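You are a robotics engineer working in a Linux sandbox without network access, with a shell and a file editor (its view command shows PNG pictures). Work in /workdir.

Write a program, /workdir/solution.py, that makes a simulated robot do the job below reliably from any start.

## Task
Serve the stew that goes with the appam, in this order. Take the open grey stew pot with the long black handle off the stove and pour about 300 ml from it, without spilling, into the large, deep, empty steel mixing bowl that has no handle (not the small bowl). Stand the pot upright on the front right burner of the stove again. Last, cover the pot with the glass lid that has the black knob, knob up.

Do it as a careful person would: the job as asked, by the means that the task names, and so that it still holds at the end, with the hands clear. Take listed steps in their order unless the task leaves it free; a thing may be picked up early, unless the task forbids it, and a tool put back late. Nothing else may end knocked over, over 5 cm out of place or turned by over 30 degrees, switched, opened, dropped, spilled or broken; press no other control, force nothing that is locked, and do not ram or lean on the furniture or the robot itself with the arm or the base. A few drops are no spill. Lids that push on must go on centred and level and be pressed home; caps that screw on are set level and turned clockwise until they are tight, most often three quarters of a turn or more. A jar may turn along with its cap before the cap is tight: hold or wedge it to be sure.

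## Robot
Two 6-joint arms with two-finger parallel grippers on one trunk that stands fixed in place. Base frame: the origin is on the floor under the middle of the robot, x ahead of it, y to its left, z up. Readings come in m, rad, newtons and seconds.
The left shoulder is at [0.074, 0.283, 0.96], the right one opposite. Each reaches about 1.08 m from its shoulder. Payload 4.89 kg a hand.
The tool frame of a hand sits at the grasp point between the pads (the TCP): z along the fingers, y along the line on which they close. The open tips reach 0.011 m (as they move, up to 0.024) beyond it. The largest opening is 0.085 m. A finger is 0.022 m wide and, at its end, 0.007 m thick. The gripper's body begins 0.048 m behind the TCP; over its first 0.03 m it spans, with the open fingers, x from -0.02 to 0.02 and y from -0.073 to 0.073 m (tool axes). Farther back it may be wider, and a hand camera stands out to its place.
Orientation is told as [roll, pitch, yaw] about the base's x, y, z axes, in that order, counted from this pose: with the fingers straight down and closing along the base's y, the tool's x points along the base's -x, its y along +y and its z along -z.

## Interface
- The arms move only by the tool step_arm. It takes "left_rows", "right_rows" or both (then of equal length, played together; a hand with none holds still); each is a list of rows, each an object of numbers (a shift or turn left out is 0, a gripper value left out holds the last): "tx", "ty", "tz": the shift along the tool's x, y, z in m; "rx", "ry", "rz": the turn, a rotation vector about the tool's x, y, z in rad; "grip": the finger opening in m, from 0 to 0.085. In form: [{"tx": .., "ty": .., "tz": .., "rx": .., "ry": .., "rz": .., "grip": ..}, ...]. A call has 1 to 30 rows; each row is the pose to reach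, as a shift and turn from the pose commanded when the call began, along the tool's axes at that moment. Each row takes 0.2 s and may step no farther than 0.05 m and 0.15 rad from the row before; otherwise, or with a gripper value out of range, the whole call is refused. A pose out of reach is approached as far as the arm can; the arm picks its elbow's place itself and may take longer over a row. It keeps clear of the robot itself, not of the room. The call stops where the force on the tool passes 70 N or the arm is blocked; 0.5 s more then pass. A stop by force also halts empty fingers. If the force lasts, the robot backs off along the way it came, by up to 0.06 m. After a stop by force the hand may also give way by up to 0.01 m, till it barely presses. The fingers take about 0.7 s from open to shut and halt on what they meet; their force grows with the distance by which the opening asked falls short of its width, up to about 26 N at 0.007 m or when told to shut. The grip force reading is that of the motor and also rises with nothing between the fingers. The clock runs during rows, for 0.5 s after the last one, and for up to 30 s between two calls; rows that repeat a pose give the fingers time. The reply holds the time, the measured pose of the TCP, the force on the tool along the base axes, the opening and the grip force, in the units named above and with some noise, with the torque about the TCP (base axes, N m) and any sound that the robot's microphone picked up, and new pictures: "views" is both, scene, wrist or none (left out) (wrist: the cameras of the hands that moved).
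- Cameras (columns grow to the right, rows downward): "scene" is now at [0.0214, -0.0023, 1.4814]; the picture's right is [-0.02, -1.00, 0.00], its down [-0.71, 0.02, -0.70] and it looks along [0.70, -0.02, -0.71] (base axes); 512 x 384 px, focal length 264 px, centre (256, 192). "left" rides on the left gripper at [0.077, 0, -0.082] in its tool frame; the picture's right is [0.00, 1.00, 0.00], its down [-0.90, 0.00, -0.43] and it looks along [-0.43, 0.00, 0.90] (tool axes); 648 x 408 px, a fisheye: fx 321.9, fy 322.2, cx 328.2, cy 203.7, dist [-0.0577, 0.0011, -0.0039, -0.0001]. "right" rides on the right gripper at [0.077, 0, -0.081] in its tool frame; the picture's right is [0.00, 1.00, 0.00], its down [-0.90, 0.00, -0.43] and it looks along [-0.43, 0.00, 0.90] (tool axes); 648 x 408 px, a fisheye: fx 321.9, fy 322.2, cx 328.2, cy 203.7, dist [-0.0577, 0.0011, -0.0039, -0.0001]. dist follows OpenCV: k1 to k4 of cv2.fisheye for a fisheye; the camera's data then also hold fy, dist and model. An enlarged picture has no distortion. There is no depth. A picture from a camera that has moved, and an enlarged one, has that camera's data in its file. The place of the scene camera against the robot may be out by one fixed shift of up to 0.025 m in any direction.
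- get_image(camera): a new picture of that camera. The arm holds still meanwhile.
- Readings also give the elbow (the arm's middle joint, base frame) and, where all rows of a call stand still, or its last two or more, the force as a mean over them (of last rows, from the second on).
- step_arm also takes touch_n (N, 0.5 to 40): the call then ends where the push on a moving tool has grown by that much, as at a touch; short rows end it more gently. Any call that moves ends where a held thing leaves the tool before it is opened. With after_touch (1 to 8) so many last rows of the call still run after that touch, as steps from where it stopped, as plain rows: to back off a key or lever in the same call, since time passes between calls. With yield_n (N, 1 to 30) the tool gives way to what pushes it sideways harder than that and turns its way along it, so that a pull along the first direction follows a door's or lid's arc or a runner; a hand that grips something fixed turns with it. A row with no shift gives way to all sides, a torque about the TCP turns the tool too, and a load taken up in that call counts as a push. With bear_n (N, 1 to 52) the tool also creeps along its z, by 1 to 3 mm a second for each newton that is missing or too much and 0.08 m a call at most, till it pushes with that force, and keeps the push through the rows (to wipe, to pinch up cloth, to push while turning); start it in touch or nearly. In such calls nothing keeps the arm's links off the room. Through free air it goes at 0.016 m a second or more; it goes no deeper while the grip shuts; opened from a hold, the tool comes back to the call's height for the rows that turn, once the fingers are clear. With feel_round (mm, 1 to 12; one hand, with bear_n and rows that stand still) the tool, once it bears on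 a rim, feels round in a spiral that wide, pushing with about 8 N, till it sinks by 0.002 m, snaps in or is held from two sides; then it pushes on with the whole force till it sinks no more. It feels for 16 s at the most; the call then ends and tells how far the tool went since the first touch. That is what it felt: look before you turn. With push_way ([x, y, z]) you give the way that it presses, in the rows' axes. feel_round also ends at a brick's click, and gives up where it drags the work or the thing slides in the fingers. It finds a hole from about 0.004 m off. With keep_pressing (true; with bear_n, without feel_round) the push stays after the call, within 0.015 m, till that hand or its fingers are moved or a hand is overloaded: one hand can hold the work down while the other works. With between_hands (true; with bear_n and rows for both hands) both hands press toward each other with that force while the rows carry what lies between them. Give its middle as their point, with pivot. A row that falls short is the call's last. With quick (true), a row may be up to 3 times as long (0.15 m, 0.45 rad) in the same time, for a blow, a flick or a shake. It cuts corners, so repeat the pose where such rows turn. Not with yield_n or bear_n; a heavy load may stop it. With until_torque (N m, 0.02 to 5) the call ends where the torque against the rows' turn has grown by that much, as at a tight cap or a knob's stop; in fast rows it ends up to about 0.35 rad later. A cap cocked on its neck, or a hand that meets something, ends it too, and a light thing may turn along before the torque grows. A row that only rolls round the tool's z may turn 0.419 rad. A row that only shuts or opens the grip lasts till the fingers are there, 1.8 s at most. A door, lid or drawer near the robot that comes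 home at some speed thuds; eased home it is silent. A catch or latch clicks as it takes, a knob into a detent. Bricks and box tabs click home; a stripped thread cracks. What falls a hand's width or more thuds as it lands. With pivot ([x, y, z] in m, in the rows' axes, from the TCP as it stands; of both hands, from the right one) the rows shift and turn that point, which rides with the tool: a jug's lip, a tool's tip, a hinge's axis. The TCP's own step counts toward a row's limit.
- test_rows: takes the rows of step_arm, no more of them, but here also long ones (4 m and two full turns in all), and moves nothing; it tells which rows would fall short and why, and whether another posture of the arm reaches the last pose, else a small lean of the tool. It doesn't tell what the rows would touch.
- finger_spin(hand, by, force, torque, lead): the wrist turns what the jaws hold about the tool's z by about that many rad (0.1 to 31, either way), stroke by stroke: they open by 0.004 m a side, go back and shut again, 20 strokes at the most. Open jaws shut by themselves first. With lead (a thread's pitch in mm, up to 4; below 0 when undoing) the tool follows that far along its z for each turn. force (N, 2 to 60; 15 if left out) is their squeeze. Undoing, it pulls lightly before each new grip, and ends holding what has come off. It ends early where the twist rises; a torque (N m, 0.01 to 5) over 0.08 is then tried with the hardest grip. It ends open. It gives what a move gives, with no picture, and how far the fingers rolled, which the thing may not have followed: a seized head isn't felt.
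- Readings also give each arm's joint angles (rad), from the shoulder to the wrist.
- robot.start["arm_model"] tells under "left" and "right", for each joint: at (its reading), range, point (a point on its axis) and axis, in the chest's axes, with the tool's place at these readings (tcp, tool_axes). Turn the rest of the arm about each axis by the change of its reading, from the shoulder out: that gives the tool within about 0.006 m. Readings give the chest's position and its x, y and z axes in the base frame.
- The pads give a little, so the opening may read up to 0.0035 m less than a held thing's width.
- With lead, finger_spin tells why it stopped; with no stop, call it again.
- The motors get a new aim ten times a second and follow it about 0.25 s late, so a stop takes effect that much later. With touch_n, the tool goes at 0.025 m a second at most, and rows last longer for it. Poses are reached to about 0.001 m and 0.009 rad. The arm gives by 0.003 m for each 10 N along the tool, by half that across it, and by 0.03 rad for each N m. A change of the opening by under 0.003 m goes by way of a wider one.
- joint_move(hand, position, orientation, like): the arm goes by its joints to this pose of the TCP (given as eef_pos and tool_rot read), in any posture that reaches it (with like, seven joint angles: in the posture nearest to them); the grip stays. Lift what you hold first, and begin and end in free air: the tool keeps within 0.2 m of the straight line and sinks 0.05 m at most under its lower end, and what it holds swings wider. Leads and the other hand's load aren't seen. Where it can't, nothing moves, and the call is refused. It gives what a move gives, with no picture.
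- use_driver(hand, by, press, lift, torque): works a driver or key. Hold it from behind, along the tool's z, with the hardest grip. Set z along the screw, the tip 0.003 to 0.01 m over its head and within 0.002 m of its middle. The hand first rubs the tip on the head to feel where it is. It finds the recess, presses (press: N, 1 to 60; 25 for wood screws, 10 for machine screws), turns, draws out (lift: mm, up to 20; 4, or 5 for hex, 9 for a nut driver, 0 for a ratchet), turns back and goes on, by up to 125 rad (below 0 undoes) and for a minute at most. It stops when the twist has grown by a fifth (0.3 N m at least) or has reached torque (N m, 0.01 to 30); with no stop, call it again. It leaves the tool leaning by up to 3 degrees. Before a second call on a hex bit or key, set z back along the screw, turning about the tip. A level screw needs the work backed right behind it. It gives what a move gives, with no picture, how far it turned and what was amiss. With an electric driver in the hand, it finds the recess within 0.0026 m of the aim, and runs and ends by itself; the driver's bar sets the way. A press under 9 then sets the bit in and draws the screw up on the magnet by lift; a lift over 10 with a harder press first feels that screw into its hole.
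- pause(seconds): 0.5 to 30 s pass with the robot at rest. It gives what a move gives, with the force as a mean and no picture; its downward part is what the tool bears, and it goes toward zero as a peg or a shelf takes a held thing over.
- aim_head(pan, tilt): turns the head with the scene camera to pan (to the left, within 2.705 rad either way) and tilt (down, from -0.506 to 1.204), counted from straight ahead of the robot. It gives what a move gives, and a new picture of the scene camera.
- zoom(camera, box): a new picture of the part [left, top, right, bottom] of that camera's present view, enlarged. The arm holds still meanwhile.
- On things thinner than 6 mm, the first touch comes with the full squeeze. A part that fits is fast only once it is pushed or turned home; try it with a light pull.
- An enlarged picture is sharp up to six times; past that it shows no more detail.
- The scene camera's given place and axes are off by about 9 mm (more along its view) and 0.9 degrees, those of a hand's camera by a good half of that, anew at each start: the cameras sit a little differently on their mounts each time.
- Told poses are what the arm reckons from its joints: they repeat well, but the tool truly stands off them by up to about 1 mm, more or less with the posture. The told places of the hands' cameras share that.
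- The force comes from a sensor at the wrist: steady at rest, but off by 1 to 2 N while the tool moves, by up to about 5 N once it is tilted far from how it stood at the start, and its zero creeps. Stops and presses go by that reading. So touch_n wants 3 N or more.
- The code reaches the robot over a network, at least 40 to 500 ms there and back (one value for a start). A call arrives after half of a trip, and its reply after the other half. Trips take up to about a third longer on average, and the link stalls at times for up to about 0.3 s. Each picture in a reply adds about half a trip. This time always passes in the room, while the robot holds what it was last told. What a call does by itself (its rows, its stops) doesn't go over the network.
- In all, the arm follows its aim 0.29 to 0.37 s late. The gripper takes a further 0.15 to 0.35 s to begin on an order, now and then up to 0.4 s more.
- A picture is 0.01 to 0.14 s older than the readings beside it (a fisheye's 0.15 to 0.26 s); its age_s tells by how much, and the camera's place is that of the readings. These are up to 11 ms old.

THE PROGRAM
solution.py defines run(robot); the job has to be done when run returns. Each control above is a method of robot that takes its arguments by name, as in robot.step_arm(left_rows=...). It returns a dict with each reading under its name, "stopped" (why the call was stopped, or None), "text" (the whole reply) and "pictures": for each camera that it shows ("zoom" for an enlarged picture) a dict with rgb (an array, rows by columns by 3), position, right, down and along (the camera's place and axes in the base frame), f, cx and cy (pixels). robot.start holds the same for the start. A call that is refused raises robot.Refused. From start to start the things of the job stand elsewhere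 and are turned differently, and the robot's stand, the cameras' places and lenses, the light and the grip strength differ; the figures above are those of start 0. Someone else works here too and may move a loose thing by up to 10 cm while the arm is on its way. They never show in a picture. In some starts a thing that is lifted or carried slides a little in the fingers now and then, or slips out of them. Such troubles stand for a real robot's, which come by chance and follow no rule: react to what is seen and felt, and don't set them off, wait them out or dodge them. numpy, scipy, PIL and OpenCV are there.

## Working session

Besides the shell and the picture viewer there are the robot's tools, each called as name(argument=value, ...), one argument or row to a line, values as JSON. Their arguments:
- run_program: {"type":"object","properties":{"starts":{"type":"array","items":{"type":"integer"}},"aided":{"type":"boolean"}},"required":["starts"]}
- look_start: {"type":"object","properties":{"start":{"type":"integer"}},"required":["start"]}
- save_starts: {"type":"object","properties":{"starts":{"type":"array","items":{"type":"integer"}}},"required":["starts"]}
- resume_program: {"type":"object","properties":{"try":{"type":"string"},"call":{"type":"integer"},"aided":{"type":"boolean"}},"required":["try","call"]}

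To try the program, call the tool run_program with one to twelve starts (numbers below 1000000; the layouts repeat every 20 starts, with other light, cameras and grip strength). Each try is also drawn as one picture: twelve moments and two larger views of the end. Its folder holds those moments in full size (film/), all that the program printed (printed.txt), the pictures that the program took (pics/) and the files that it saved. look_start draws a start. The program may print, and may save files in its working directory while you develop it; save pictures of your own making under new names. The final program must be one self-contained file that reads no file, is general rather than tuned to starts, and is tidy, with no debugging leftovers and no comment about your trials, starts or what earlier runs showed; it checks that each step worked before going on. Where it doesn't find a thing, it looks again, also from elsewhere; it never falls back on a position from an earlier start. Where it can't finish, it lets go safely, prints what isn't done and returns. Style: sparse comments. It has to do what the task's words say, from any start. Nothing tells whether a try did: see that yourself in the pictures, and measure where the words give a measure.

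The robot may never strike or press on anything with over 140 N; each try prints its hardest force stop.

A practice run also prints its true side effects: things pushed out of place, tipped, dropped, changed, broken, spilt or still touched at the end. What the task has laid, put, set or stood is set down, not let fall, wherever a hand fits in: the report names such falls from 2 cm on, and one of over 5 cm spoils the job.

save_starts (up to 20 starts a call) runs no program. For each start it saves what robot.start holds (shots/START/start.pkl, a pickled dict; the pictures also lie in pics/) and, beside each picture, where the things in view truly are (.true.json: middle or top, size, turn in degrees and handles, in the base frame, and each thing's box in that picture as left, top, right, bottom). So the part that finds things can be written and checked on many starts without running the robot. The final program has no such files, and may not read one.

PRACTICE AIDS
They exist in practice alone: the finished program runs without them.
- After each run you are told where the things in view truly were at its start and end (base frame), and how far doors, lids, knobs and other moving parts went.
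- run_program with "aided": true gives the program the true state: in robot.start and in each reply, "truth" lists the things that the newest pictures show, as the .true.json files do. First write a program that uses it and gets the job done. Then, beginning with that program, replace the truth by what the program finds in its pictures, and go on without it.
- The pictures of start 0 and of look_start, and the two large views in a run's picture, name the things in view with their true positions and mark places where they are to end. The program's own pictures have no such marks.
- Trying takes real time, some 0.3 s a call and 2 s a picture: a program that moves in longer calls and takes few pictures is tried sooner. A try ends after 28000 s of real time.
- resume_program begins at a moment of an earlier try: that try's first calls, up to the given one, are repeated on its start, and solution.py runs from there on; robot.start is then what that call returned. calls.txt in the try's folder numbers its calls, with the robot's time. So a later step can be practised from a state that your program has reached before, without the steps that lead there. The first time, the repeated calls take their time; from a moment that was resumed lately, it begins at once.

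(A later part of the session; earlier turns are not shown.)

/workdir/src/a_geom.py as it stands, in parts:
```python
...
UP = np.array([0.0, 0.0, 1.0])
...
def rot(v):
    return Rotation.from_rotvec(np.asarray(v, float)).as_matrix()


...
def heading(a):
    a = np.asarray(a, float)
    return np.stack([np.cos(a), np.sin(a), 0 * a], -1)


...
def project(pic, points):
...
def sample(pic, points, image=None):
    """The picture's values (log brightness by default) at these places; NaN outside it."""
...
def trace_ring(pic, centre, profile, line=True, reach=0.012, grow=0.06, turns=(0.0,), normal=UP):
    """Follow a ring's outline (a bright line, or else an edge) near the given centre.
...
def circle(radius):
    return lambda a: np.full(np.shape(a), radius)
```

```bash
cd /workdir; cat src/a_geom.py; cat dev/mont.py
```

```text
"""Pour 300 ml of stew into the mixing bowl, put the pot back and cover it."""
import cv2
import numpy as np
from scipy.ndimage import gaussian_filter, maximum_filter
from scipy.optimize import least_squares
from scipy.spatial.transform import Rotation

UP = np.array([0.0, 0.0, 1.0])
DOWN = np.diag([-1.0, 1.0, -1.0])

# Sizes of the things (m) and the heights at which the search for them begins.
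POT_R, POT_LUG, POT_MOUTH, POT_Z = 0.0844, 0.0036, 0.0776, 1.03
BOWL_R, BOWL_Z = 0.0945, 0.893
LID_R, LID_Z, KNOB_BASE_R = 0.101, 0.812, 0.03
BURNER_R, BURNER_BELOW_RIM = 0.089, 0.133
LUG_TO_HANDLE = np.radians(5.4)


class Trouble(Exception):
    """A step that didn't work."""


def rot(v):
    return Rotation.from_rotvec(np.asarray(v, float)).as_matrix()


def rotvec(R):
    return Rotation.from_matrix(R).as_rotvec()


def heading(a):
    a = np.asarray(a, float)
    return np.stack([np.cos(a), np.sin(a), 0 * a], -1)


def flat(v):
    return float(np.hypot(v[0], v[1]))


def frame(z, y):
    z = z / np.linalg.norm(z)
    y = y - z * (y @ z)
    y = y / np.linalg.norm(y)
    return np.array([np.cross(y, z), y, z]).T


def leaning(azimuth, lean, roll=0.0):
    """Fingers down, rolled, then leant towards the azimuth (degrees)."""
    azimuth, lean, roll = np.radians([azimuth, lean, roll])
    return rot(UP * azimuth) @ rot([0, -lean, 0]) @ rot(UP * roll) @ DOWN


def project(pic, points):
    d = np.asarray(points, float) - pic['position']
    x, y, z = d @ pic['right'], d @ pic['down'], d @ pic['along']
    if pic.get('model') == 'fisheye':
        r = np.hypot(x, y) + 1e-12
        t = np.arctan2(r, z)
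        scale = np.where(t < 1.4, t * np.polyval([*pic['dist'][::-1], 1], t * t), 1e3) / r
    else:
        scale = 1 / np.maximum(z, 1e-6)
    return np.stack([pic['cx'] + pic['f'] * x * scale,
                     pic['cy'] + pic.get('fy', pic['f']) * y * scale], -1)


def sample(pic, points, image=None):
    """The picture's values (log brightness by default) at these places; NaN outside it."""
    if image is None:
        image = np.log(pic['rgb'].mean(2) + 12.0)
    uv = np.clip(project(pic, points) - 0.5, -9, 9999).astype(np.float32)
    return cv2.remap(image.astype(np.float32), uv[..., 0], uv[..., 1], cv2.INTER_LINEAR,
                     borderValue=(np.nan,) * 4)


def ring_candidates(pic, radius, z, low, high, step=0.003):
    """Centres of level circles of this radius at height z, best first, with scores."""
    pad = radius + 4 * step
    xs, ys = (np.arange(a - pad, b + pad, step) for a, b in zip(low, high))
    grid = np.stack(np.broadcast_arrays(xs[:, None], ys[None, :], z), -1)
    view = sample(pic, grid, gaussian_filter(np.log(pic['rgb'].mean(2) + 12.0), 0.8))
    gx, gy = (np.nan_to_num(g) for g in np.gradient(view))
    field = (gx + 1j * gy) ** 2 / (gx * gx + gy * gy + 0.04 ** 2)
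    n = int(pad / step)
    k = np.arange(-n, n + 1) * step
    w = k[:, None] + 1j * k[None, :]
    band = np.exp(-0.5 * ((np.abs(w) - radius) / step) ** 2)
    kernel = band * np.exp(2j * np.angle(w)) / band.sum()
    score = cv2.filter2D(field.real, -1, kernel.real) + cv2.filter2D(field.imag, -1, kernel.imag)
    score, grid = score[n:-n, n:-n], grid[n:-n, n:-n]
    peaks = (score == maximum_filter(score, 25)) & (score > 0.15)
    return sorted(zip(score[peaks], grid[peaks]), key=lambda c: -c[0])[:6]


def lug_profile(a):
    """Radius of the pot's flange, by the angle from the middle of a lug."""
    off = np.abs((a + np.pi / 6) % (np.pi / 3) - np.pi / 6)
    return POT_R + POT_LUG * np.clip(0.5 + (np.radians(15) - off) / np.radians(4.5), 0, 1)


def trace_ring(pic, centre, profile, line=True, reach=0.012, grow=0.06, turns=(0.0,), normal=UP):
    """Follow a ring's outline (a bright line, or else an edge) near the given centre.

    Returns the centre, the best of the turns, the share of the outline seen and its points.
    """
    step, a = 0.0003, np.radians(np.arange(0, 360, 2))
    ways = heading(a) @ rot(np.cross(UP, normal)).T
    mean = profile(a).mean()
    margin = 1.5 * reach + grow * mean + 0.008
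    radii = np.arange(mean - margin, mean + margin, step)
    view = sample(pic, centre + radii[:, None, None] * ways)
    sigma = max(2.0, 1.1 * np.linalg.norm(centre - pic['position']) / pic['f'] / step)
    if line:
        strength = -gaussian_filter(view, (sigma, 0), order=(2, 0)) * sigma ** 2
    else:
        strength = np.abs(gaussian_filter(view, (sigma, 0), order=(1, 0))) * sigma
    strength = np.nan_to_num(strength).clip(0)
    vote = gaussian_filter(strength / (strength + 0.04), (2, 0))
    shifts = np.arange(-reach, reach + 1e-6, 0.001)
    trials = np.stack(np.meshgrid(np.arange(-grow * mean, grow * mean + 1e-6, 0.0007), shifts, shifts),
                      -1).reshape(-1, 3)
    basis = np.stack([np.ones_like(a), np.cos(a), np.sin(a), np.cos(2 * a), np.sin(2 * a)], -1)
    offsets = trials @ basis[::3, :3].T - (trials[:, 1:] @ [np.sin(a[::3]), -np.cos(a[::3])]) ** 2 / (2 * mean)
    columns = np.arange(len(a))

    def index(r):
        return np.clip(np.rint((r - radii[0]) / step).astype(int), 0, len(radii) - 1)

    scores = np.array([vote[index(profile(a - t)[::3] + offsets), columns[::3]].mean(1) for t in turns])
    i, j = np.unravel_index(scores.argmax(), scores.shape)
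    shape, fit = profile(a - turns[i]), np.r_[trials[j], 0, 0]
    for window in (7, 5, 4):
        rows = np.clip(index(shape + basis @ fit) + np.arange(-window, window + 1)[:, None], 0, len(radii) - 1)
        best = rows[strength[rows, columns].argmax(0), columns]
        seen = (strength[best, columns] > 0.012) & (best > rows[0]) & (best < rows[-1])
        if seen.sum() < 20:
            return centre, turns[i], 0.0, None
        fit = least_squares(lambda f: np.r_[(basis @ f + shape - radii[best])[seen], 0.3 * f[3:]], fit,
                            loss='cauchy', f_scale=0.0004).x
    seen &= np.abs(basis @ fit + shape - radii[best]) < 0.0007
    middle = centre + fit[1] * ways[0] + fit[2] * ways[45]
    middle = pic['position'] + (middle - pic['position']) * mean / (mean + fit[0])
    return middle, turns[i], seen.mean(), (centre + radii[best, None] * ways)[seen]


def circle(radius):
    return lambda a: np.full(np.shape(a), radius)
import sys, cv2, numpy as np
out, cols, w = sys.argv[1], int(sys.argv[2]), int(sys.argv[3])
ims = [cv2.imread(f) for f in sys.argv[4:]]
ims = [cv2.resize(i, (w, int(i.shape[0] * w / i.shape[1])), interpolation=cv2.INTER_AREA if i.shape[1] > w else cv2.INTER_CUBIC) for i in ims]
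h = max(i.shape[0] for i in ims)
ims = [np.pad(i, ((0, h - i.shape[0]), (0, 0), (0, 0))) for i in ims]
while len(ims) % cols: ims.append(ims[0] * 0)
cv2.imwrite(out, np.vstack([np.hstack(ims[i:i + cols]) for i in range(0, len(ims), cols)]))
```

```bash
cd /workdir; cat > dev/dump.py <<'E'
import pickle, sys, cv2, os
for s in (0,1,3,4,5,8,12,15):
    D = pickle.load(open(f'runs/020_start{s}/data.pkl','rb'))
    os.makedirs('/tmp/d', exist_ok=True)
    for k,v in D.items():
        cv2.imwrite(f'/tmp/d/{s}_{k}.png', v['rgb'][:,:,::-1])
print({k:(v['rgb'].shape, round(v['f']), v['cx'], v['cy']) for k,v in D.items()})
print(D['top0']['truth'])
E
python dev/dump.py; python dev/mont.py /tmp/m.png 3 640 /tmp/d/0_top-90.png /tmp/d/0_top0.png /tmp/d/0_top90.png /tmp/d/0_side.png /tmp/d/0_watchpot.png /tmp/d/0_lid.png
```

```text
{'lsurvey': ((408, 648, 3), 322, 328.2, 203.7), 'rsurvey': ((408, 648, 3), 322, 328.2, 203.7), 'lid': ((648, 648, 3), 543, 327.2, 467.0), 'bowl': ((648, 648, 3), 542, 324.3, 469.0), 'watch': ((408, 648, 3), 322, 328.2, 203.7), 'watchpot': ((648, 648, 3), 854, 1.9, 721.5), 'top-90': ((648, 648, 3), 407, 349.2, 417.8), 'top0': ((648, 648, 3), 406, 303.5, 418.0), 'top90': ((648, 648, 3), 414, 299.5, 407.2), 'side': ((648, 648, 3), 464, 333.8, 210.3), 'head': ((384, 512, 3), 197, 256.0, 192.0)}
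[{'name': 'stew pot', 'centre': [0.743, 0.254, 0.985], 'size': [0.208, 0.254, 0.092], 'yaw': -90.0, 'tilt': 2, 'foot_top_z': [0.936, 1.034]}, {'name': 'steel mixing bowl', 'centre': [0.571, -0.129, 0.847], 'size': [0.192, 0.187, 0.093], 'yaw': 87.0, 'tilt': 0, 'foot_top_z': [0.8, 0.893]}, {'name': 'large glass lid', 'centre': [0.547, -0.566, 0.829], 'size': [0.206, 0.206, 0.057], 'yaw': -47.0, 'tilt': 0, 'foot_top_z': [0.8, 0.857]}, {'name': 'pan support', 'centre': [0.792, 0.25, 0.917], 'size': [0.218, 0.218, 0.048], 'yaw': -44.0, 'tilt': 0, 'foot_top_z': [0.893, 0.94]}, {'name': 'burner head', 'centre': [0.792, 0.25, 0.909], 'size': [0.076, 0.076, 0.032], 'yaw': 48.0, 'tilt': 0, 'foot_top_z': [0.893, 0.925]}, {'name': 'front right burner knob', 'centre': [0.616, 0.24, 0.854], 'handles': [[0.607, 0.24, 0.854]], 'moves': 'turns', 'axis': [-1.0, 0.0, 0.0], 'pivot': [0.628, 0.24, 0.854], 'now': 0.0, 'shut_open': [0.0, 150.0]}, {'name': 'batter pot', 'centre': [0.8, -0.34, 0.846], 'size': [0.172, 0.168, 0.091], 'yaw': -90.0, 'tilt': 0, 'foot_top_z': [0.8, 0.891]}, {'name': 'back right burner knob', 'centre': [0.616, 0.36, 0.854], 'handles': [[0.607, 0.36, 0.854]], 'moves': 'turns', 'axis': [-1.0, 0.0, 0.0], 'pivot': [0.628, 0.36, 0.854], 'now': 0.0, 'shut_open': [0.0, 150.0]}, {'name': 'back left burner knob', 'centre': [0.616, 0.49, 0.854], 'handles': [[0.607, 0.49, 0.854]], 'moves': 'turns', 'axis': [-1.0, 0.0, 0.0], 'pivot': [0.628, 0.49, 0.854], 'now': 150.0, 'shut_open': [0.0, 150.0]}, {'name': 'appam pan', 'centre': [0.828, -0.085, 0.826], 'size': [0.295, 0.206, 0.053], 'yaw': -90.0, 'tilt': 0, 'foot_top_z': [0.8, 0.853]}, {'name': 'pan support', 'centre': [1.027, 0.25, 0.916], 'size': [0.209, 0.209, 0.046], 'yaw': -60.0, 'tilt': 0, 'foot_top_z': [0.893, 0.939]}, {'name':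 'burner head', 'centre': [1.027, 0.25, 0.909], 'size': [0.076, 0.076, 0.032], 'yaw': 0.0, 'tilt': 0, 'foot_top_z': [0.893, 0.925]}, {'name': 'fluted dinner plate', 'centre': [0.758, 0.621, 0.949], 'size': [0.266, 0.262, 0.02], 'yaw': -90.0, 'tilt': 0, 'foot_top_z': [0.939, 0.959]}, {'name': 'appam pancake', 'centre': [0.756, 0.625, 0.948], 'corners': [[0.799, 0.573, 0.947], [0.799, 0.677, 0.948], [0.713, 0.685, 0.947], [0.728, 0.565, 0.947]], 'top_z': 0.953}, {'name': 'pan support', 'centre': [0.792, 0.6, 0.916], 'size': [0.211, 0.211, 0.046], 'yaw': -70.0, 'tilt': 0, 'foot_top_z': [0.893, 0.94]}]
```

View /tmp/m.png

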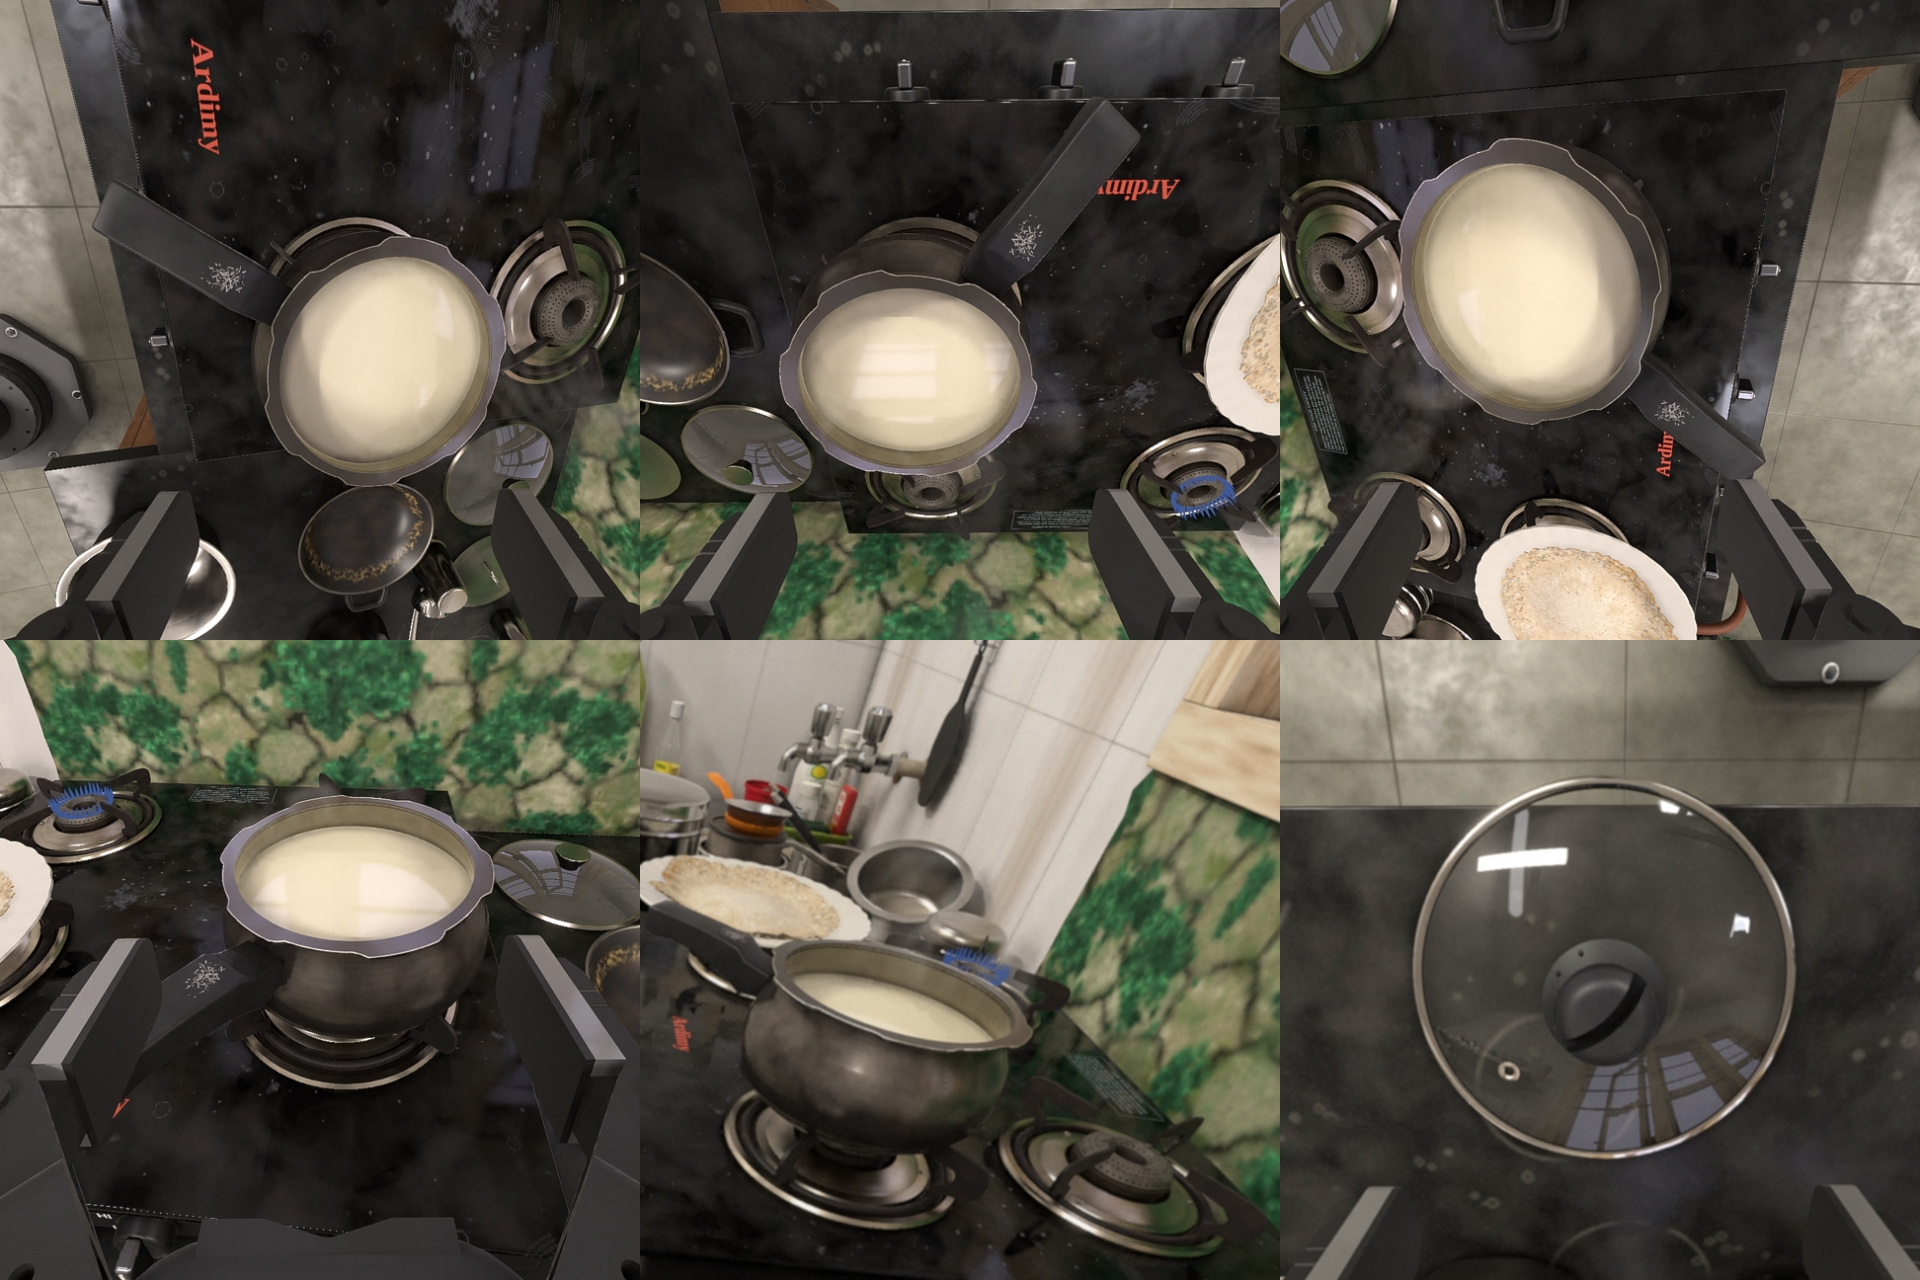

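```bash
cd /workdir; cat > dev/t_trace.py <<'E'
import pickle, sys, time
exec(open('src/a_geom.py').read())
np.set_printoptions(precision=1, suppress=True, linewidth=170)
rng = np.random.default_rng(0)
for s in (0,1,3,4,5,8,12,15):
    D = pickle.load(open(f'runs/020_start{s}/data.pkl','rb'))
    T = {x['name']: np.array(x['centre']) for k in D for x in D[k]['truth']}
    C = T['stew pot'] + [0.034, -0.011, 0.047]
    for k in ('top-90','top0','top90','side','watchpot'):
        t0=time.time()
        pic = D[k]
        c = C + rng.uniform(-.008,.008,3)
        m, turn, seen, pts = trace_ring(pic, c, lug_profile, turns=np.radians(np.arange(0,60,2)))
        t1=time.time()
        m2, turn2, seen2, pts = trace_ring(pic, m, lug_profile, turns=turn+np.radians(np.arange(-3,3.1,0.5)), reach=0.003, grow=0.02)
        print(s,k,(m-C)*1000, round(np.degrees(turn),1), round(seen,2), '|', (m2-C)*1000, round(np.degrees(turn2),1), round(seen2,2), round(t1-t0,2))
        im = pic['rgb'][:,:,::-1].copy()
        if pts is not None:
            for u in project(pic, pts): cv2.circle(im, (int(u[0]*16-8), int(u[1]*16-8)), 16, (0,0,255), -1, cv2.LINE_AA, 4)
        cv2.imwrite(f'/tmp/d/t{s}_{k}.png', im)
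E
python dev/t_trace.py
```

```text
0 top-90 [1.1 0.8 2.4] 22.0 0.88 | [1.1 0.8 2.4] 22.0 0.94 0.38
0 top0 [-0.1 -0.8  0.9] 20.0 0.82 | [-0.2 -0.8  1.2] 21.5 0.94 0.34
0 top90 [ 0.9 -1.1 -0.1] 22.0 0.87 | [ 0.9 -1.1  0.2] 21.5 0.96 0.31
0 side [ 5.2  1.7 -6.3] 22.0 0.61 | [ 5.3  1.7 -6.3] 22.0 0.66 0.47
0 watchpot [ 4.4 12.7 -0.1] 16.0 0.51 | [ 7.2 23.6 -4.4] 19.0 0.47 0.34
1 top-90 [-5.7 -4.5 -1.8] 24.0 0.78 | [-5.9 -4.2 -1.2] 21.0 0.96 0.34
1 top0 [-0.2 -7.9  2.6] 12.0 0.63 | [ 2.3 -6.8  0.8] 15.0 0.84 0.37
1 top90 [ 5.4  2.9 -0.3] 18.0 0.78 | [5.1 2.6 0.6] 20.5 0.98 0.29
1 side [-1.5  1.3  4.9] 40.0 0.43 | [-2.3  0.3  5.4] 40.5 0.42 0.4
1 watchpot [17.2 29.  -5.4] 36.0 0.47 | [16.8 28.8 -5.4] 35.5 0.39 0.34
3 top-90 [ 6.3  1.8 -1.2] 24.0 0.84 | [ 6.1  1.9 -0.9] 21.5 0.96 0.26
3 top0 [-2.7  3.6 -0.4] 18.0 0.62 | [-1.8  1.9 -3.4] 21.0 0.93 0.34
3 top90 [-3.6 -4.4  0.2] 18.0 0.49 | [-1.7 -5.8 -4.8] 21.0 0.94 0.32
3 side [13.6 -5.9 -9.6] 20.0 0.53 | [12.7 -5.7 -8.7] 21.0 0.6 0.32
3 watchpot [ 25.7  37.4 -13.3] 24.0 0.47 | [ 33.1  49.5 -17.9] 23.0 0.46 0.36
4 top-90 [ 0.8 -6.4 -2.8] 18.0 0.8 | [ 0.6 -6.2 -2.3] 21.0 0.94 0.36
4 top0 [ 6.4 -3.1 -1.8] 16.0 0.71 | [ 5.7 -3.1 -0.8] 19.0 0.87 0.4
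4 top90 [ 3.5  2.3 -4.6] 24.0 0.75 | [ 3.3  2.1 -3.9] 21.0 0.95 0.36
4 side [-0.2 -1.5 -4.4] 24.0 0.63 | [ 4.  -0.5 -6.5] 22.5 0.89 0.37
4 watchpot [-5.5 -5.6 -2. ] 18.0 0.35 | [-6.4 -8.2 -0.9] 19.5 0.32 0.35
5 top-90 [-1.5 -1.3  1.4] 22.0 0.87 | [-1.6 -1.3  1.4] 21.5 0.94 0.34
5 top0 [ 0.3 -1.2  1.9] 22.0 0.87 | [ 0.2 -1.2  1.9] 22.0 0.95 0.34
5 top90 [ 0.6  1.2 -0.9] 18.0 0.78 | [ 0.4  1.1 -0.4] 21.0 0.99 0.33
5 side [-5.6 -3.9 -1.9] 22.0 0.52 | [-4.8 -2.9 -2. ] 22.5 0.64 0.33
5 watchpot [-19.5 -20.    8. ] 46.0 0.34 | [-22.2 -25.2  10.5] 46.0 0.27 0.38
8 top-90 [-1.7  1.4 10.2] 22.0 0.88 | [-1.8  1.4 10.2] 21.0 0.94 0.42
8 top0 [-1.5 -0.2  9.8] 22.0 0.84 | [-1.7 -0.   9.9] 21.5 0.96 0.37
8 top90 [0.2 0.1 8.3] 22.0 0.89 | [0.2 0.1 8.3] 21.0 0.98 0.33
8 side [-10.2  -1.2   1.1] 24.0 0.59 | [-13.7  -1.9   3.2] 23.5 0.59 0.34
8 watchpot [ -3.8 -27.8  12.4] 22.0 0.47 | [ -5.3 -33.1  14.8] 21.5 0.42 0.35
12 top-90 [ 1.5  1.9 -5. ] 24.0 0.76 | [ 1.4  2.1 -4.5] 21.0 0.94 0.33
12 top0 [ 1.8 13.6  4. ] 46.0 0.38 | [ 1.5 12.1  2.1] 47.0 0.39 0.34
12 top90 [ 3.2 -2.1 -7.8] 28.0 0.57 | [ 2.3 -2.8 -9.6] 25.0 0.77 0.32
12 side [-1.8 -2.5  3.2] 18.0 0.54 | [ 0.7 -2.3  2.1] 21.0 0.6 0.31
12 watchpot [-9.3 -5.6  5.1] 20.0 0.46 | [-10.   -7.4   5.9] 20.5 0.41 0.36
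15 top-90 [ 3.6  4.4 -5. ] 18.0 0.73 | [ 3.3  4.8 -4. ] 20.5 0.96 0.31
15 top0 [-2.4  0.5 -5.9] 22.0 0.87 | [-2.4  0.5 -5.9] 20.5 0.97 0.33
15 top90 [ 1.4 -5.4 -6.5] 18.0 0.74 | [ 0.9 -5.7 -5.2] 20.0 0.96 0.36
15 side [ 2.2 -2.3  5. ] 24.0 0.67 | [ 5.1 -0.9  3.5] 22.0 0.92 0.36
15 watchpot [ 13.5  33.2 -14.3] 28.0 0.4 | [ 12.5  30.3 -13.5] 25.0 0.36 0.38
```

```bash
cd /workdir; ls runs/019_start0 runs/019_start3; python dev/mont.py /tmp/m.png 3 640 runs/019_start0/seat.png runs/019_start0/held.png runs/019_start0/r0.png runs/019_start0/p0.png runs/019_start0/r1.png runs/019_start0/r2.png; cat runs/019_start0/printed.txt
```

```text
runs/019_start0:
calls.txt
film
film.png
held.pkl
held.png
p0.pkl
p0.png
p2.pkl
p2.png
p4.pkl
p4.png
pics
printed.txt
r0.pkl
r0.png
r1.pkl
r1.png
r2.pkl
r2.png
r2z.pkl
r2z.png
seat.pkl
seat.png
solution.py

runs/019_start3:
calls.txt
film
film.png
held.pkl
held.png
p0.pkl
p0.png
pics
printed.txt
r0.pkl
r0.png
r1.pkl
r1.png
r2.pkl
r2.png
r2z.pkl
r2z.png
seat.pkl
seat.png
solution.py
wall 31702
stopped stopped in row 16 (left hand): the force on the tool changed by as much as was asked; the commanded pose now lies on the row's line, as far along as the tool got
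wall True [ 91.7  10.9 987.9]
stopped stopped in row 10 (left hand): the force on the tool changed by as much as was asked; the commanded pose now lies on the row's line, as far along as the tool got
ledge True [ 93.1  10.7 993.5]
shut 42.2 46 F [ 0.63 -1.21 -1.44] M [0.96, 1.31, -0.25] D 0.0687 23.8 sag [ 1.9  2.  -0. ] [-0.3  0.  -1.9]
    pot [0.741, 0.356, 0.985] -93.0 2 [0.935, 1.035]
lift 44.9 50 F [ -0.16  -0.22 -22.57] M [1.61, 2.29, -0.26] D 0.0687 23.0 sag [ 3.2  3.9 -0.3] [-0.6  0.7 -4.9]
    pot [0.74, 0.356, 0.996] -93.0 2 [0.946, 1.046]
lift2 49.3 69 F [  0.54  -0.32 -22.47] M [1.57, 2.33, -0.19] D 0.0687 23.3 sag [ 0.1  0.3 -0.1] [-0.2 -0.3  0.2]
    pot [0.742, 0.355, 1.045] -93.0 6 [0.982, 1.108]
ready 66.6 148 F [ -1.62  -0.59 -21.53] M [2.35, 1.2, -0.14] D 0.0687 23.3 sag [-0.   0.1 -0. ] [-0.4  0.6  0.3]
ready 69.5 153 F [ -1.52  -0.47 -21.56] M [2.36, 1.21, -0.12] D 0.0687 23.8 sag [-0.   0.1 -0. ] [-0.4  0.6  0.3]
    pot [0.478, 0.159, 0.978] -123.0 12 [0.9, 1.055]
tilt 31 74.4 189 F [ -1.31  -0.27 -20.54] M [1.8, 0.81, -0.23] D 0.0687 23.5 sag [-1.2 -0.6 -0.1] [-0.4  0.6  1.2]
tilt 32 76.8 225 F [ -1.12  -0.22 -19.34] M [1.72, 0.8, -0.16] D 0.0687 23.4 sag [-1.1 -0.5 -0.3] [-0.3  0.5  1.6]
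tilt 33 78.8 248 F [ -1.08  -0.14 -19.2 ] M [1.67, 0.7, -0.18] D 0.0687 23.5 sag [-1.5 -0.9 -0.2] [-0.   0.6  1.5]
tilt 33 81.1 273 F [ -0.91  -0.13 -18.93] M [1.64, 0.7, -0.22] D 0.0687 23.6 sag [-1.6 -0.9 -0.2] [-0.   0.6  1.5]
tilt 33 82.9 290 F [ -0.92  -0.21 -18.94] M [1.64, 0.74, -0.19] D 0.0687 23.8 sag [-1.6 -0.9 -0.2] [-0.   0.6  1.6]
tilt 33 85.2 317 F [ -0.95  -0.34 -18.9 ] M [1.63, 0.7, -0.17] D 0.0687 23.2 sag [-1.6 -0.9 -0.2] [-0.   0.6  1.6]
back 89.7 347 F [ -1.96   0.07 -18.06] M [1.93, 0.98, -0.21] D 0.0687 23.4 sag [-0.6 -0.1 -0.3] [-0.4  0.6  0.6]
back 92.7 354 F [ -1.77  -0.03 -18.02] M [1.92, 0.93, -0.22] D 0.0687 23.8 sag [-0.6 -0.1 -0.3] [-0.4  0.6  0.6]
    pot [0.479, 0.158, 0.979] -123.0 11 [0.903, 1.055]
poured 3.539999999999999
above 105.7 376 F [  0.44  -0.62 -17.47] M [1.07, 1.91, -0.2] D 0.0687 22.9 sag [-0.1  0.2 -0.4] [0.5 0.4 0.9]
    pot [0.753, 0.365, 0.997] -92.0 2 [0.947, 1.047]
dz 0.004 108.3 382 F [  0.64  -0.22 -17.77] M [1.09, 1.89, -0.21] D 0.0687 22.7 sag [-0.1  0.2 -0.3] [0.1 0.5 1.1]
    pot [0.752, 0.365, 0.989] -92.0 2 [0.939, 1.039]
dz 0.0 110.4 387 F [  0.34  -0.82 -17.37] M [1.09, 1.82, -0.2] D 0.0687 23.0 sag [-0.1  0.1 -0.3] [0.3 0.6 1.4]
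    pot [0.753, 0.365, 0.986] -92.0 2 [0.936, 1.035]
dz -0.004 112.6 391 F [-1.46 -0.42 -7.97] M [0.78, 1.37, -0.22] D 0.0687 22.8 sag [-0.4 -0.8 -0.3] [-0.5 -0.   3.7]
    pot [0.752, 0.365, 0.985] -92.0 2 [0.934, 1.037]
dz -0.008 115.5 397 F [-0.46 -0.12 -8.77] M [0.66, 1.37, -0.28] D 0.0629 24.0 sag [-0.7 -0.9 -0.1] [-0.9 -0.6  2.2]
    pot [0.753, 0.367, 0.987] -92.0 7 [0.924, 1.05]
open 118.5 408 F [ 0.09 -0.26 -2.24] M [0.16, 0.43, -0.19] D 0.0768 1.0 sag [-1.  -0.9  0.2] [-1.1 -0.1  4.9]
    pot [0.753, 0.363, 0.985] -94.0 2 [0.934, 1.036]
end 123.8 421 F [ 0.54 -0.32  0.43] M [-0.14, 0.2, -0.2] D 0.0765 0.1 sag [0.  0.1 0.1] [ 0.1 -0.2 -0. ]
    pot [0.754, 0.363, 0.985] -94.0 2 [0.936, 1.034]
```

View /tmp/m.png

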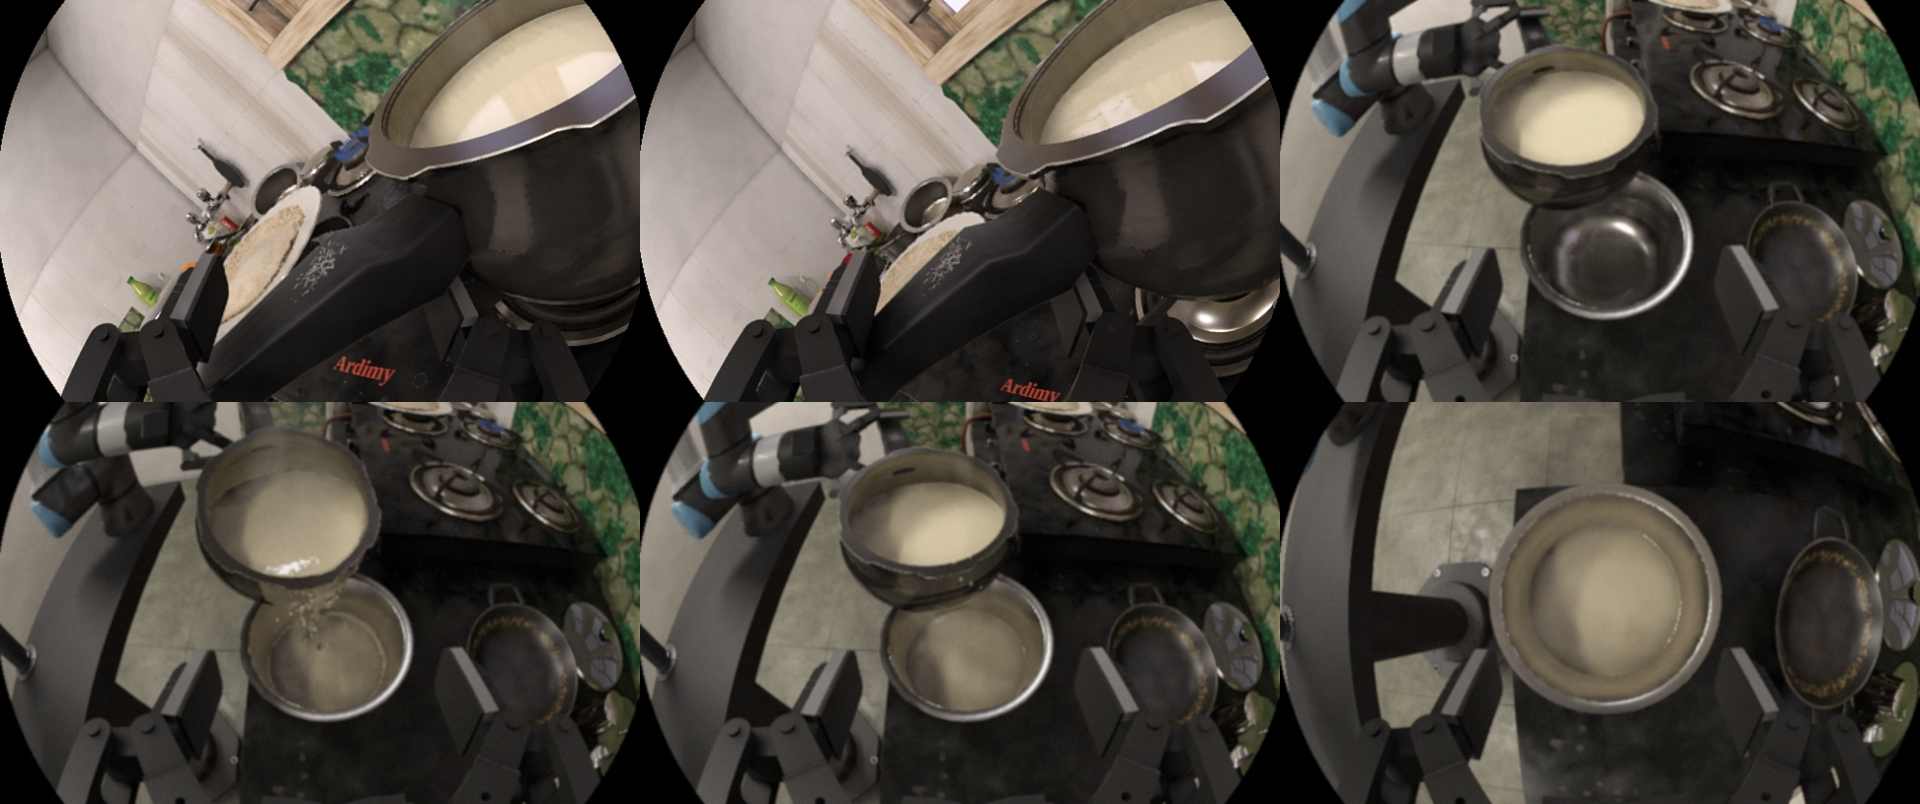

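```bash
cd /workdir; python - <<'E'
s = open('src/a_geom.py').read()
i = s.index('def trace_ring')
s = s[:i] + '''def circle(radius):
    return lambda a: np.full(np.shape(a), radius)


class Ring:
    """A round outline in space: a bright line, or else an edge."""

    def __init__(self, centre, profile, line=True, turn=0.0, tilt=(0.0, 0.0)):
        self.centre, self.profile, self.line = np.array(centre, float), profile, line
        self.turn, self.tilt, self.seen = turn, np.array(tilt, float), 0.0

    def axes(self):
        return rot([*self.tilt, 0])

    def moved(self, by):
        """A copy, shifted by by[:3], tilted by by[3:5] and turned by by[5]."""
        by = np.r_[by, np.zeros(6 - len(by))]
        return Ring(self.centre + by[:3], self.profile, self.line, self.turn + by[5], self.tilt + by[3:5])

    def trace(self, pic, reach, depth, turns):
        """The best match in the picture within these bounds: that ring, and the rays to its outline."""
        step, a = 0.0003, np.radians(np.arange(0, 360, 2))
        axes, sight = self.axes(), self.centre - pic['position']
        ways, mean = heading(a) @ axes.T, self.profile(a).mean()
        margin = 1.5 * (reach + depth) + 0.007
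        radii = np.arange(max(mean - margin, 0.002), mean + margin, step)
        view = sample(pic, self.centre + radii[:, None, None] * ways)
        sigma = max(2.0, 1.1 * np.linalg.norm(sight) / pic['f'] / step)
        if self.line:
            strength = -gaussian_filter(view, (sigma, 0), order=(2, 0)) * sigma ** 2
        else:
            strength = np.abs(gaussian_filter(view, (sigma, 0), order=(1, 0))) * sigma
        strength = np.nan_to_num(strength).clip(0)
        vote = gaussian_filter(strength / (strength + 0.04), (2, 0))
        columns = np.arange(len(a))

        def index(r):
            return np.clip(np.rint((r - radii[0]) / step).astype(int), 0, len(radii) - 1)

        shifts = np.arange(-reach, reach + 1e-6, 0.001)
        scales = 1 + np.arange(-depth, depth + 1e-6, 0.002) / np.linalg.norm(sight)
        trials = np.stack(np.meshgrid(scales, shifts, shifts), -1).reshape(-1, 3)
        basis = np.stack([np.ones_like(a), np.cos(a), np.sin(a), np.cos(2 * a), np.sin(2 * a)], -1)
        trials[:, 0] = mean * (1 / trials[:, 0] - 1)
        sideways = trials[:, 1:] @ [np.sin(a[::3]), -np.cos(a[::3])]
        offsets = trials @ basis[::3, :3].T - sideways ** 2 / (2 * mean)
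        scores = np.array([vote[index(self.profile(a[::3] - self.turn - t) + offsets), columns[::3]].mean(1)
                           for t in turns])
        i, j = np.unravel_index(scores.argmax(), scores.shape)
        shape, fit = self.profile(a - self.turn - turns[i]), np.r_[trials[j], 0, 0]
        for window in (7, 5, 4):
            rows = np.clip(index(shape + basis @ fit) + np.arange(-window, window + 1)[:, None], 0, len(radii) - 1)
            best = rows[strength[rows, columns].argmax(0), columns]
            seen = (strength[best, columns] > 0.012) & (best > rows[0]) & (best < rows[-1])
            if seen.sum() < 20:
                return self.moved([0]), None
            fit = least_squares(lambda f: np.r_[(basis @ f + shape - radii[best])[seen], 0.3 * f[3:]], fit,
                                loss='cauchy', f_scale=0.0004).x
        seen &= np.abs(basis @ fit + shape - radii[best]) < 0.0007
        ring = self.moved([*((sight + axes[:, :2] @ fit[1:3]) * mean / (mean + fit[0]) - sight), 0, 0, turns[i]])
        ring.seen = seen.mean()
        return ring, (sight + radii[best, None] * ways)[seen] @ camera_axes(pic)

    def find(self, pic, reach=0.012, depth=0.016, turns=(0.0,)):
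        """Trace it in a wide search, then again more narrowly."""
        fine = np.radians(np.arange(-4, 4.1, 0.5)) if len(turns) > 1 else turns
        ring, rays = self.trace(pic, reach, depth, turns)
        for _ in range(2):
            ring, rays = ring.trace(pic, min(reach, 0.004), min(depth, 0.008), fine)
        return ring, rays

    def misses(self, pic, rays):
        """By how much the rays pass the outline, as seen from the camera."""
        axes = self.axes()
        eye, rays = (pic['position'] - self.centre) @ axes, rays @ camera_axes(pic).T @ axes
        hit = eye[:2] - rays[:, :2] * eye[2] / rays[:, 2:]
        r = np.hypot(*hit.T)
        slant = (rays[:, :2] * hit).sum(1) / r / rays[:, 2]
        return (r - self.profile(np.arctan2(hit[:, 1], hit[:, 0]) - self.turn)) / np.hypot(1, slant)

    def fit(self, views, freedom):
        """Fit to (picture, rays) pairs. Freedom: how far place, tilt, turn and the camera's mount may be off."""
        freedom = np.r_[freedom, np.zeros(12 - len(freedom))]

        def errors(x):
            ring, mount = self.moved((x * freedom)[:6]), (x * freedom)[6:]
            miss = np.concatenate([ring.misses(remounted(pic, mount), rays) for pic, rays in views]) / 0.0005
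            return np.r_[0.4 * miss / (1 + miss ** 2) ** 0.25, x]

        x = least_squares(errors, np.zeros(12)).x * freedom
        ring = self.moved(x[:6])
        ring.seen = np.mean([(np.abs(ring.misses(remounted(pic, x[6:]), rays)) < 0.0008).sum() / 180
                             for pic, rays in views])
        return ring, x[6:]


def camera_axes(pic):
    return np.array([pic['right'], pic['down'], pic['along']]).T


def remounted(pic, mount):
    """The picture with its camera shifted and turned on the hand (tool axes)."""
    turn = rot(pic['tool'] @ mount[3:])
    return dict(pic, position=pic['position'] + pic['tool'] @ mount[:3],
                **{k: turn @ pic[k] for k in ('right', 'down', 'along')})
'''
open('src/a_geom.py','w').write(s)
E
cat > dev/t_trace.py <<'E'
import pickle, sys, time
exec(open('src/a_geom.py').read())
np.set_printoptions(precision=1, suppress=True, linewidth=170)
rng = np.random.default_rng(int(sys.argv[1]) if len(sys.argv)>1 else 0)
FREE = [0.03]*3+[0.05]*2+[0.1]+[0.004]*3+[0.007]*3
out = {}
for s in (0,1,3,4,5,8,12,15):
    D = pickle.load(open(f'runs/020_start{s}/data.pkl','rb'))
    for k in D:
        if D[k]['tool'] is not None: D[k]['tool'] = D[k]['tool'][1]
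    T = {x['name']: np.array(x['centre']) for k in D for x in D[k]['truth']}
    C = T['stew pot'] + [0.034, -0.011, 0.047]
    t0=time.time()
    pot = Ring(C + rng.uniform(-.008,.008,3), lug_profile)
    views=[]; rings=[]
    for k in ('top-90','top0','top90'):
        ring, rays = pot.find(D[k], reach=0.016, turns=np.radians(np.arange(0,60,3)))
        print('  ',s,k,(ring.centre-C)*1000, round(np.degrees(ring.turn),1), round(ring.seen,2))
        if ring.seen>0.75: views.append((D[k], rays)); rings.append(ring)
    pot = max(rings, key=lambda r: r.seen)
    pot, mount = pot.fit(views, FREE)
    print(s,'top',(pot.centre-C)*1000, np.degrees(pot.tilt), round(np.degrees(pot.turn),1), round(pot.seen,2), mount[:3]*1000, np.degrees(mount[3:]), round(time.time()-t0,1))
    ring, rays = pot.find(remounted(D['side'], mount), reach=0.014, depth=0.014)
    print('  ',s,'side',(ring.centre-C)*1000, round(ring.seen,2))
    views.append((D['side'], rays))
    pot, mount = pot.fit(views, FREE)
    print(s,'all',(pot.centre-C)*1000, np.degrees(pot.tilt), round(np.degrees(pot.turn),1), round(pot.seen,2), mount[:3]*1000, np.degrees(mount[3:]), round(time.time()-t0,1))
    out[s]=(pot.centre,pot.tilt,pot.turn,mount)
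pickle.dump(out, open('/tmp/fits.pkl','wb'))
E
python dev/t_trace.py
```

```text
   0 top-90 [1.  0.8 2.5] 22.0 0.94
   0 top0 [-0.2 -0.8  1.2] 22.0 0.96
   0 top90 [ 0.9 -1.1  0.2] 21.5 0.97
0 top [1.  0.3 0.9] [-1.8 -0.1] 21.1 0.96 [-0.8 -0.7  0.1] [-0.1  0.  -0.1] 2.6
   0 side [-0.7 -0.7 -0.8] 0.98
0 all [ 1.5  0.2 -1.2] [-1.9 -0.1] 20.7 0.96 [-0.8 -0.3  2.3] [-0.1  0.   0.3] 2.8
   1 top-90 [-5.9 -4.3 -1.2] 21.0 0.96
   1 top0 [ 2.3 -6.9  0.9] 21.0 0.97
   1 top90 [5.1 2.6 0.5] 20.5 0.98
1 top [-0.4 -0.3 -0.8] [-1.5 -0.1] 20.2 0.97 [3.5 3.9 0.1] [-0.3  0.  -0. ] 1.8
   1 side [-1.3  0.5 -3.1] 0.99
1 all [ 0.3 -0.  -2.8] [-1.6 -0.1] 20.5 0.97 [3.1 3.4 2. ] [-0.3  0.1 -0.4] 1.9
   3 top-90 [ 6.1  1.9 -0.9] 21.5 0.94
   3 top0 [-1.7  1.9 -3.4] 25.0 0.84
   3 top90 [-1.7 -5.9 -4.8] 21.5 0.97
3 top [ 2.2 -1.4 -3.3] [-1.9 -0.2] 20.9 0.91 [-3.8 -5.7 -0. ] [-0.3  0.   0.1] 2.3
   3 side [ 3.6 -4.9 -3.9] 0.95
3 all [ 1.7 -2.3 -3.1] [-1.3  0.1] 19.6 0.92 [-5.  -4.4 -0.7] [-0.4  0.3  1.5] 2.5
   4 top-90 [ 0.6 -6.2 -2.2] 21.0 0.96
   4 top0 [ 5.7 -3.1 -0.8] 21.0 0.97
   4 top90 [ 3.3  2.1 -3.9] 20.5 0.97
4 top [ 2.3 -1.5 -3.9] [-1.6 -0.2] 20.2 0.96 [ 2.3 -0.2 -0.4] [-0.2  0.4  0. ] 2.9
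   4 side [ 4.3 -0.2 -1.3] 0.96
4 all [ 1.7 -1.2 -1. ] [-1.8 -0.2] 20.6 0.96 [ 2.4 -0.6 -3.2] [-0.2  0.4 -0.4] 3.1
   5 top-90 [-1.6 -1.3  1.5] 21.5 0.95
   5 top0 [ 0.2 -1.2  1.9] 21.5 0.96
   5 top90 [ 0.4  1.1 -0.4] 21.0 0.98
5 top [-0.4  0.4  0. ] [-1.8 -0.1] 20.5 0.96 [-0.2 -0.5 -0.4] [-0.2  0.3  0. ] 3.0
   5 side [-0.4 -0.9 -2.3] 0.97
5 all [-0.1  0.1 -1.7] [-1.6  0.1] 20.1 0.96 [-1.  -0.2  1. ] [-0.3  0.5  0.5] 3.4
   8 top-90 [-1.8  1.3 10.2] 21.5 0.92
   8 top0 [-1.6 -0.   9.8] 21.5 0.95
   8 top90 [0.2 0.1 8.3] 21.0 0.99
8 top [-0.5  1.3  8.1] [-1.7 -0.2] 20.4 0.95 [-1.7 -0.2  0.1] [-0.1  0.3  0. ] 3.4
   8 side [-7.2  1.1 -0.2] 0.92
8 all [ 2.1  1.5 -1.1] [-1.8 -0.1] 20.6 0.94 [-2.2 -0.4  9.6] [-0.1  0.4 -0.3] 3.8
   12 top-90 [ 1.4  2.1 -4.5] 20.5 0.94
   12 top0 [-0.3 -0.6 -8.6] 21.0 0.99
   12 top90 [ 2.4 -2.8 -9.6] 21.0 0.96
12 top [ 2.  -0.  -7.9] [-1.8 -0.1] 20.5 0.96 [-1.5  3.8  0.6] [ 0.8 -0.1 -0.1] 2.7
   12 side [ 6.5  1.  -3.2] 0.98
12 all [ 0.5  0.2 -2. ] [-2.1  0. ] 20.6 0.97 [-1.8  3.7 -5.4] [ 0.9 -0.1 -0.3] 2.9
   15 top-90 [ 3.2  4.8 -4. ] 20.5 0.97
   15 top0 [-2.4  0.5 -5.9] 20.5 0.97
   15 top90 [ 0.9 -5.7 -5.2] 20.0 0.98
15 top [ 2.1  0.1 -4.3] [-1.4  0. ] 19.8 0.97 [-3.9 -2.9  0.1] [-0.3 -0.2  0. ] 1.7
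   15 side [ 4.1  1.5 -1.7] 0.99
15 all [ 1.5  0.4 -1.5] [-1.5 -0.1] 20.2 0.98 [-3.5 -3.5 -2.8] [-0.3 -0.3 -0.5] 1.8
```

```bash
cd /workdir; cat > dev/t_handle.py <<'E'
import pickle, sys, time
exec(open('src/a_geom.py').read())
np.set_printoptions(precision=2, suppress=True, linewidth=170)
F = pickle.load(open('/tmp/fits.pkl','rb'))
rows=[]
for s in (0,1,3,4,5,8,12,15):
    D = pickle.load(open(f'runs/020_start{s}/data.pkl','rb'))
    for k in D:
        if D[k]['tool'] is not None: D[k]['tool'] = D[k]['tool'][1]
    c,tilt,turn,mount = F[s]
    pot = Ring(c, lug_profile, turn=turn, tilt=tilt)
    row=[]
    r, w = np.arange(0.08,0.21,0.0005), np.arange(-0.03,0.03,0.0005)
    sc=[]
    for k in ('top-90','top0','top90','side'):
        pic = remounted(D[k], mount)
        a = turn+np.radians(120+5.9)
        g = c + r[None,:,None]*heading(a) + w[:,None,None]*heading(a-np.pi/2) - UP*0.005
        v = np.nan_to_num(sample(pic, g), nan=3)
        row.append(np.clip((v-3.0)*130,0,255))
    rows.append(np.hstack(row))
cv2.imwrite('/tmp/m.png', cv2.resize(np.vstack(rows).astype(np.uint8),None,fx=1.5,fy=1.5))
E
python dev/t_handle.py
```

```text
(no output)
```

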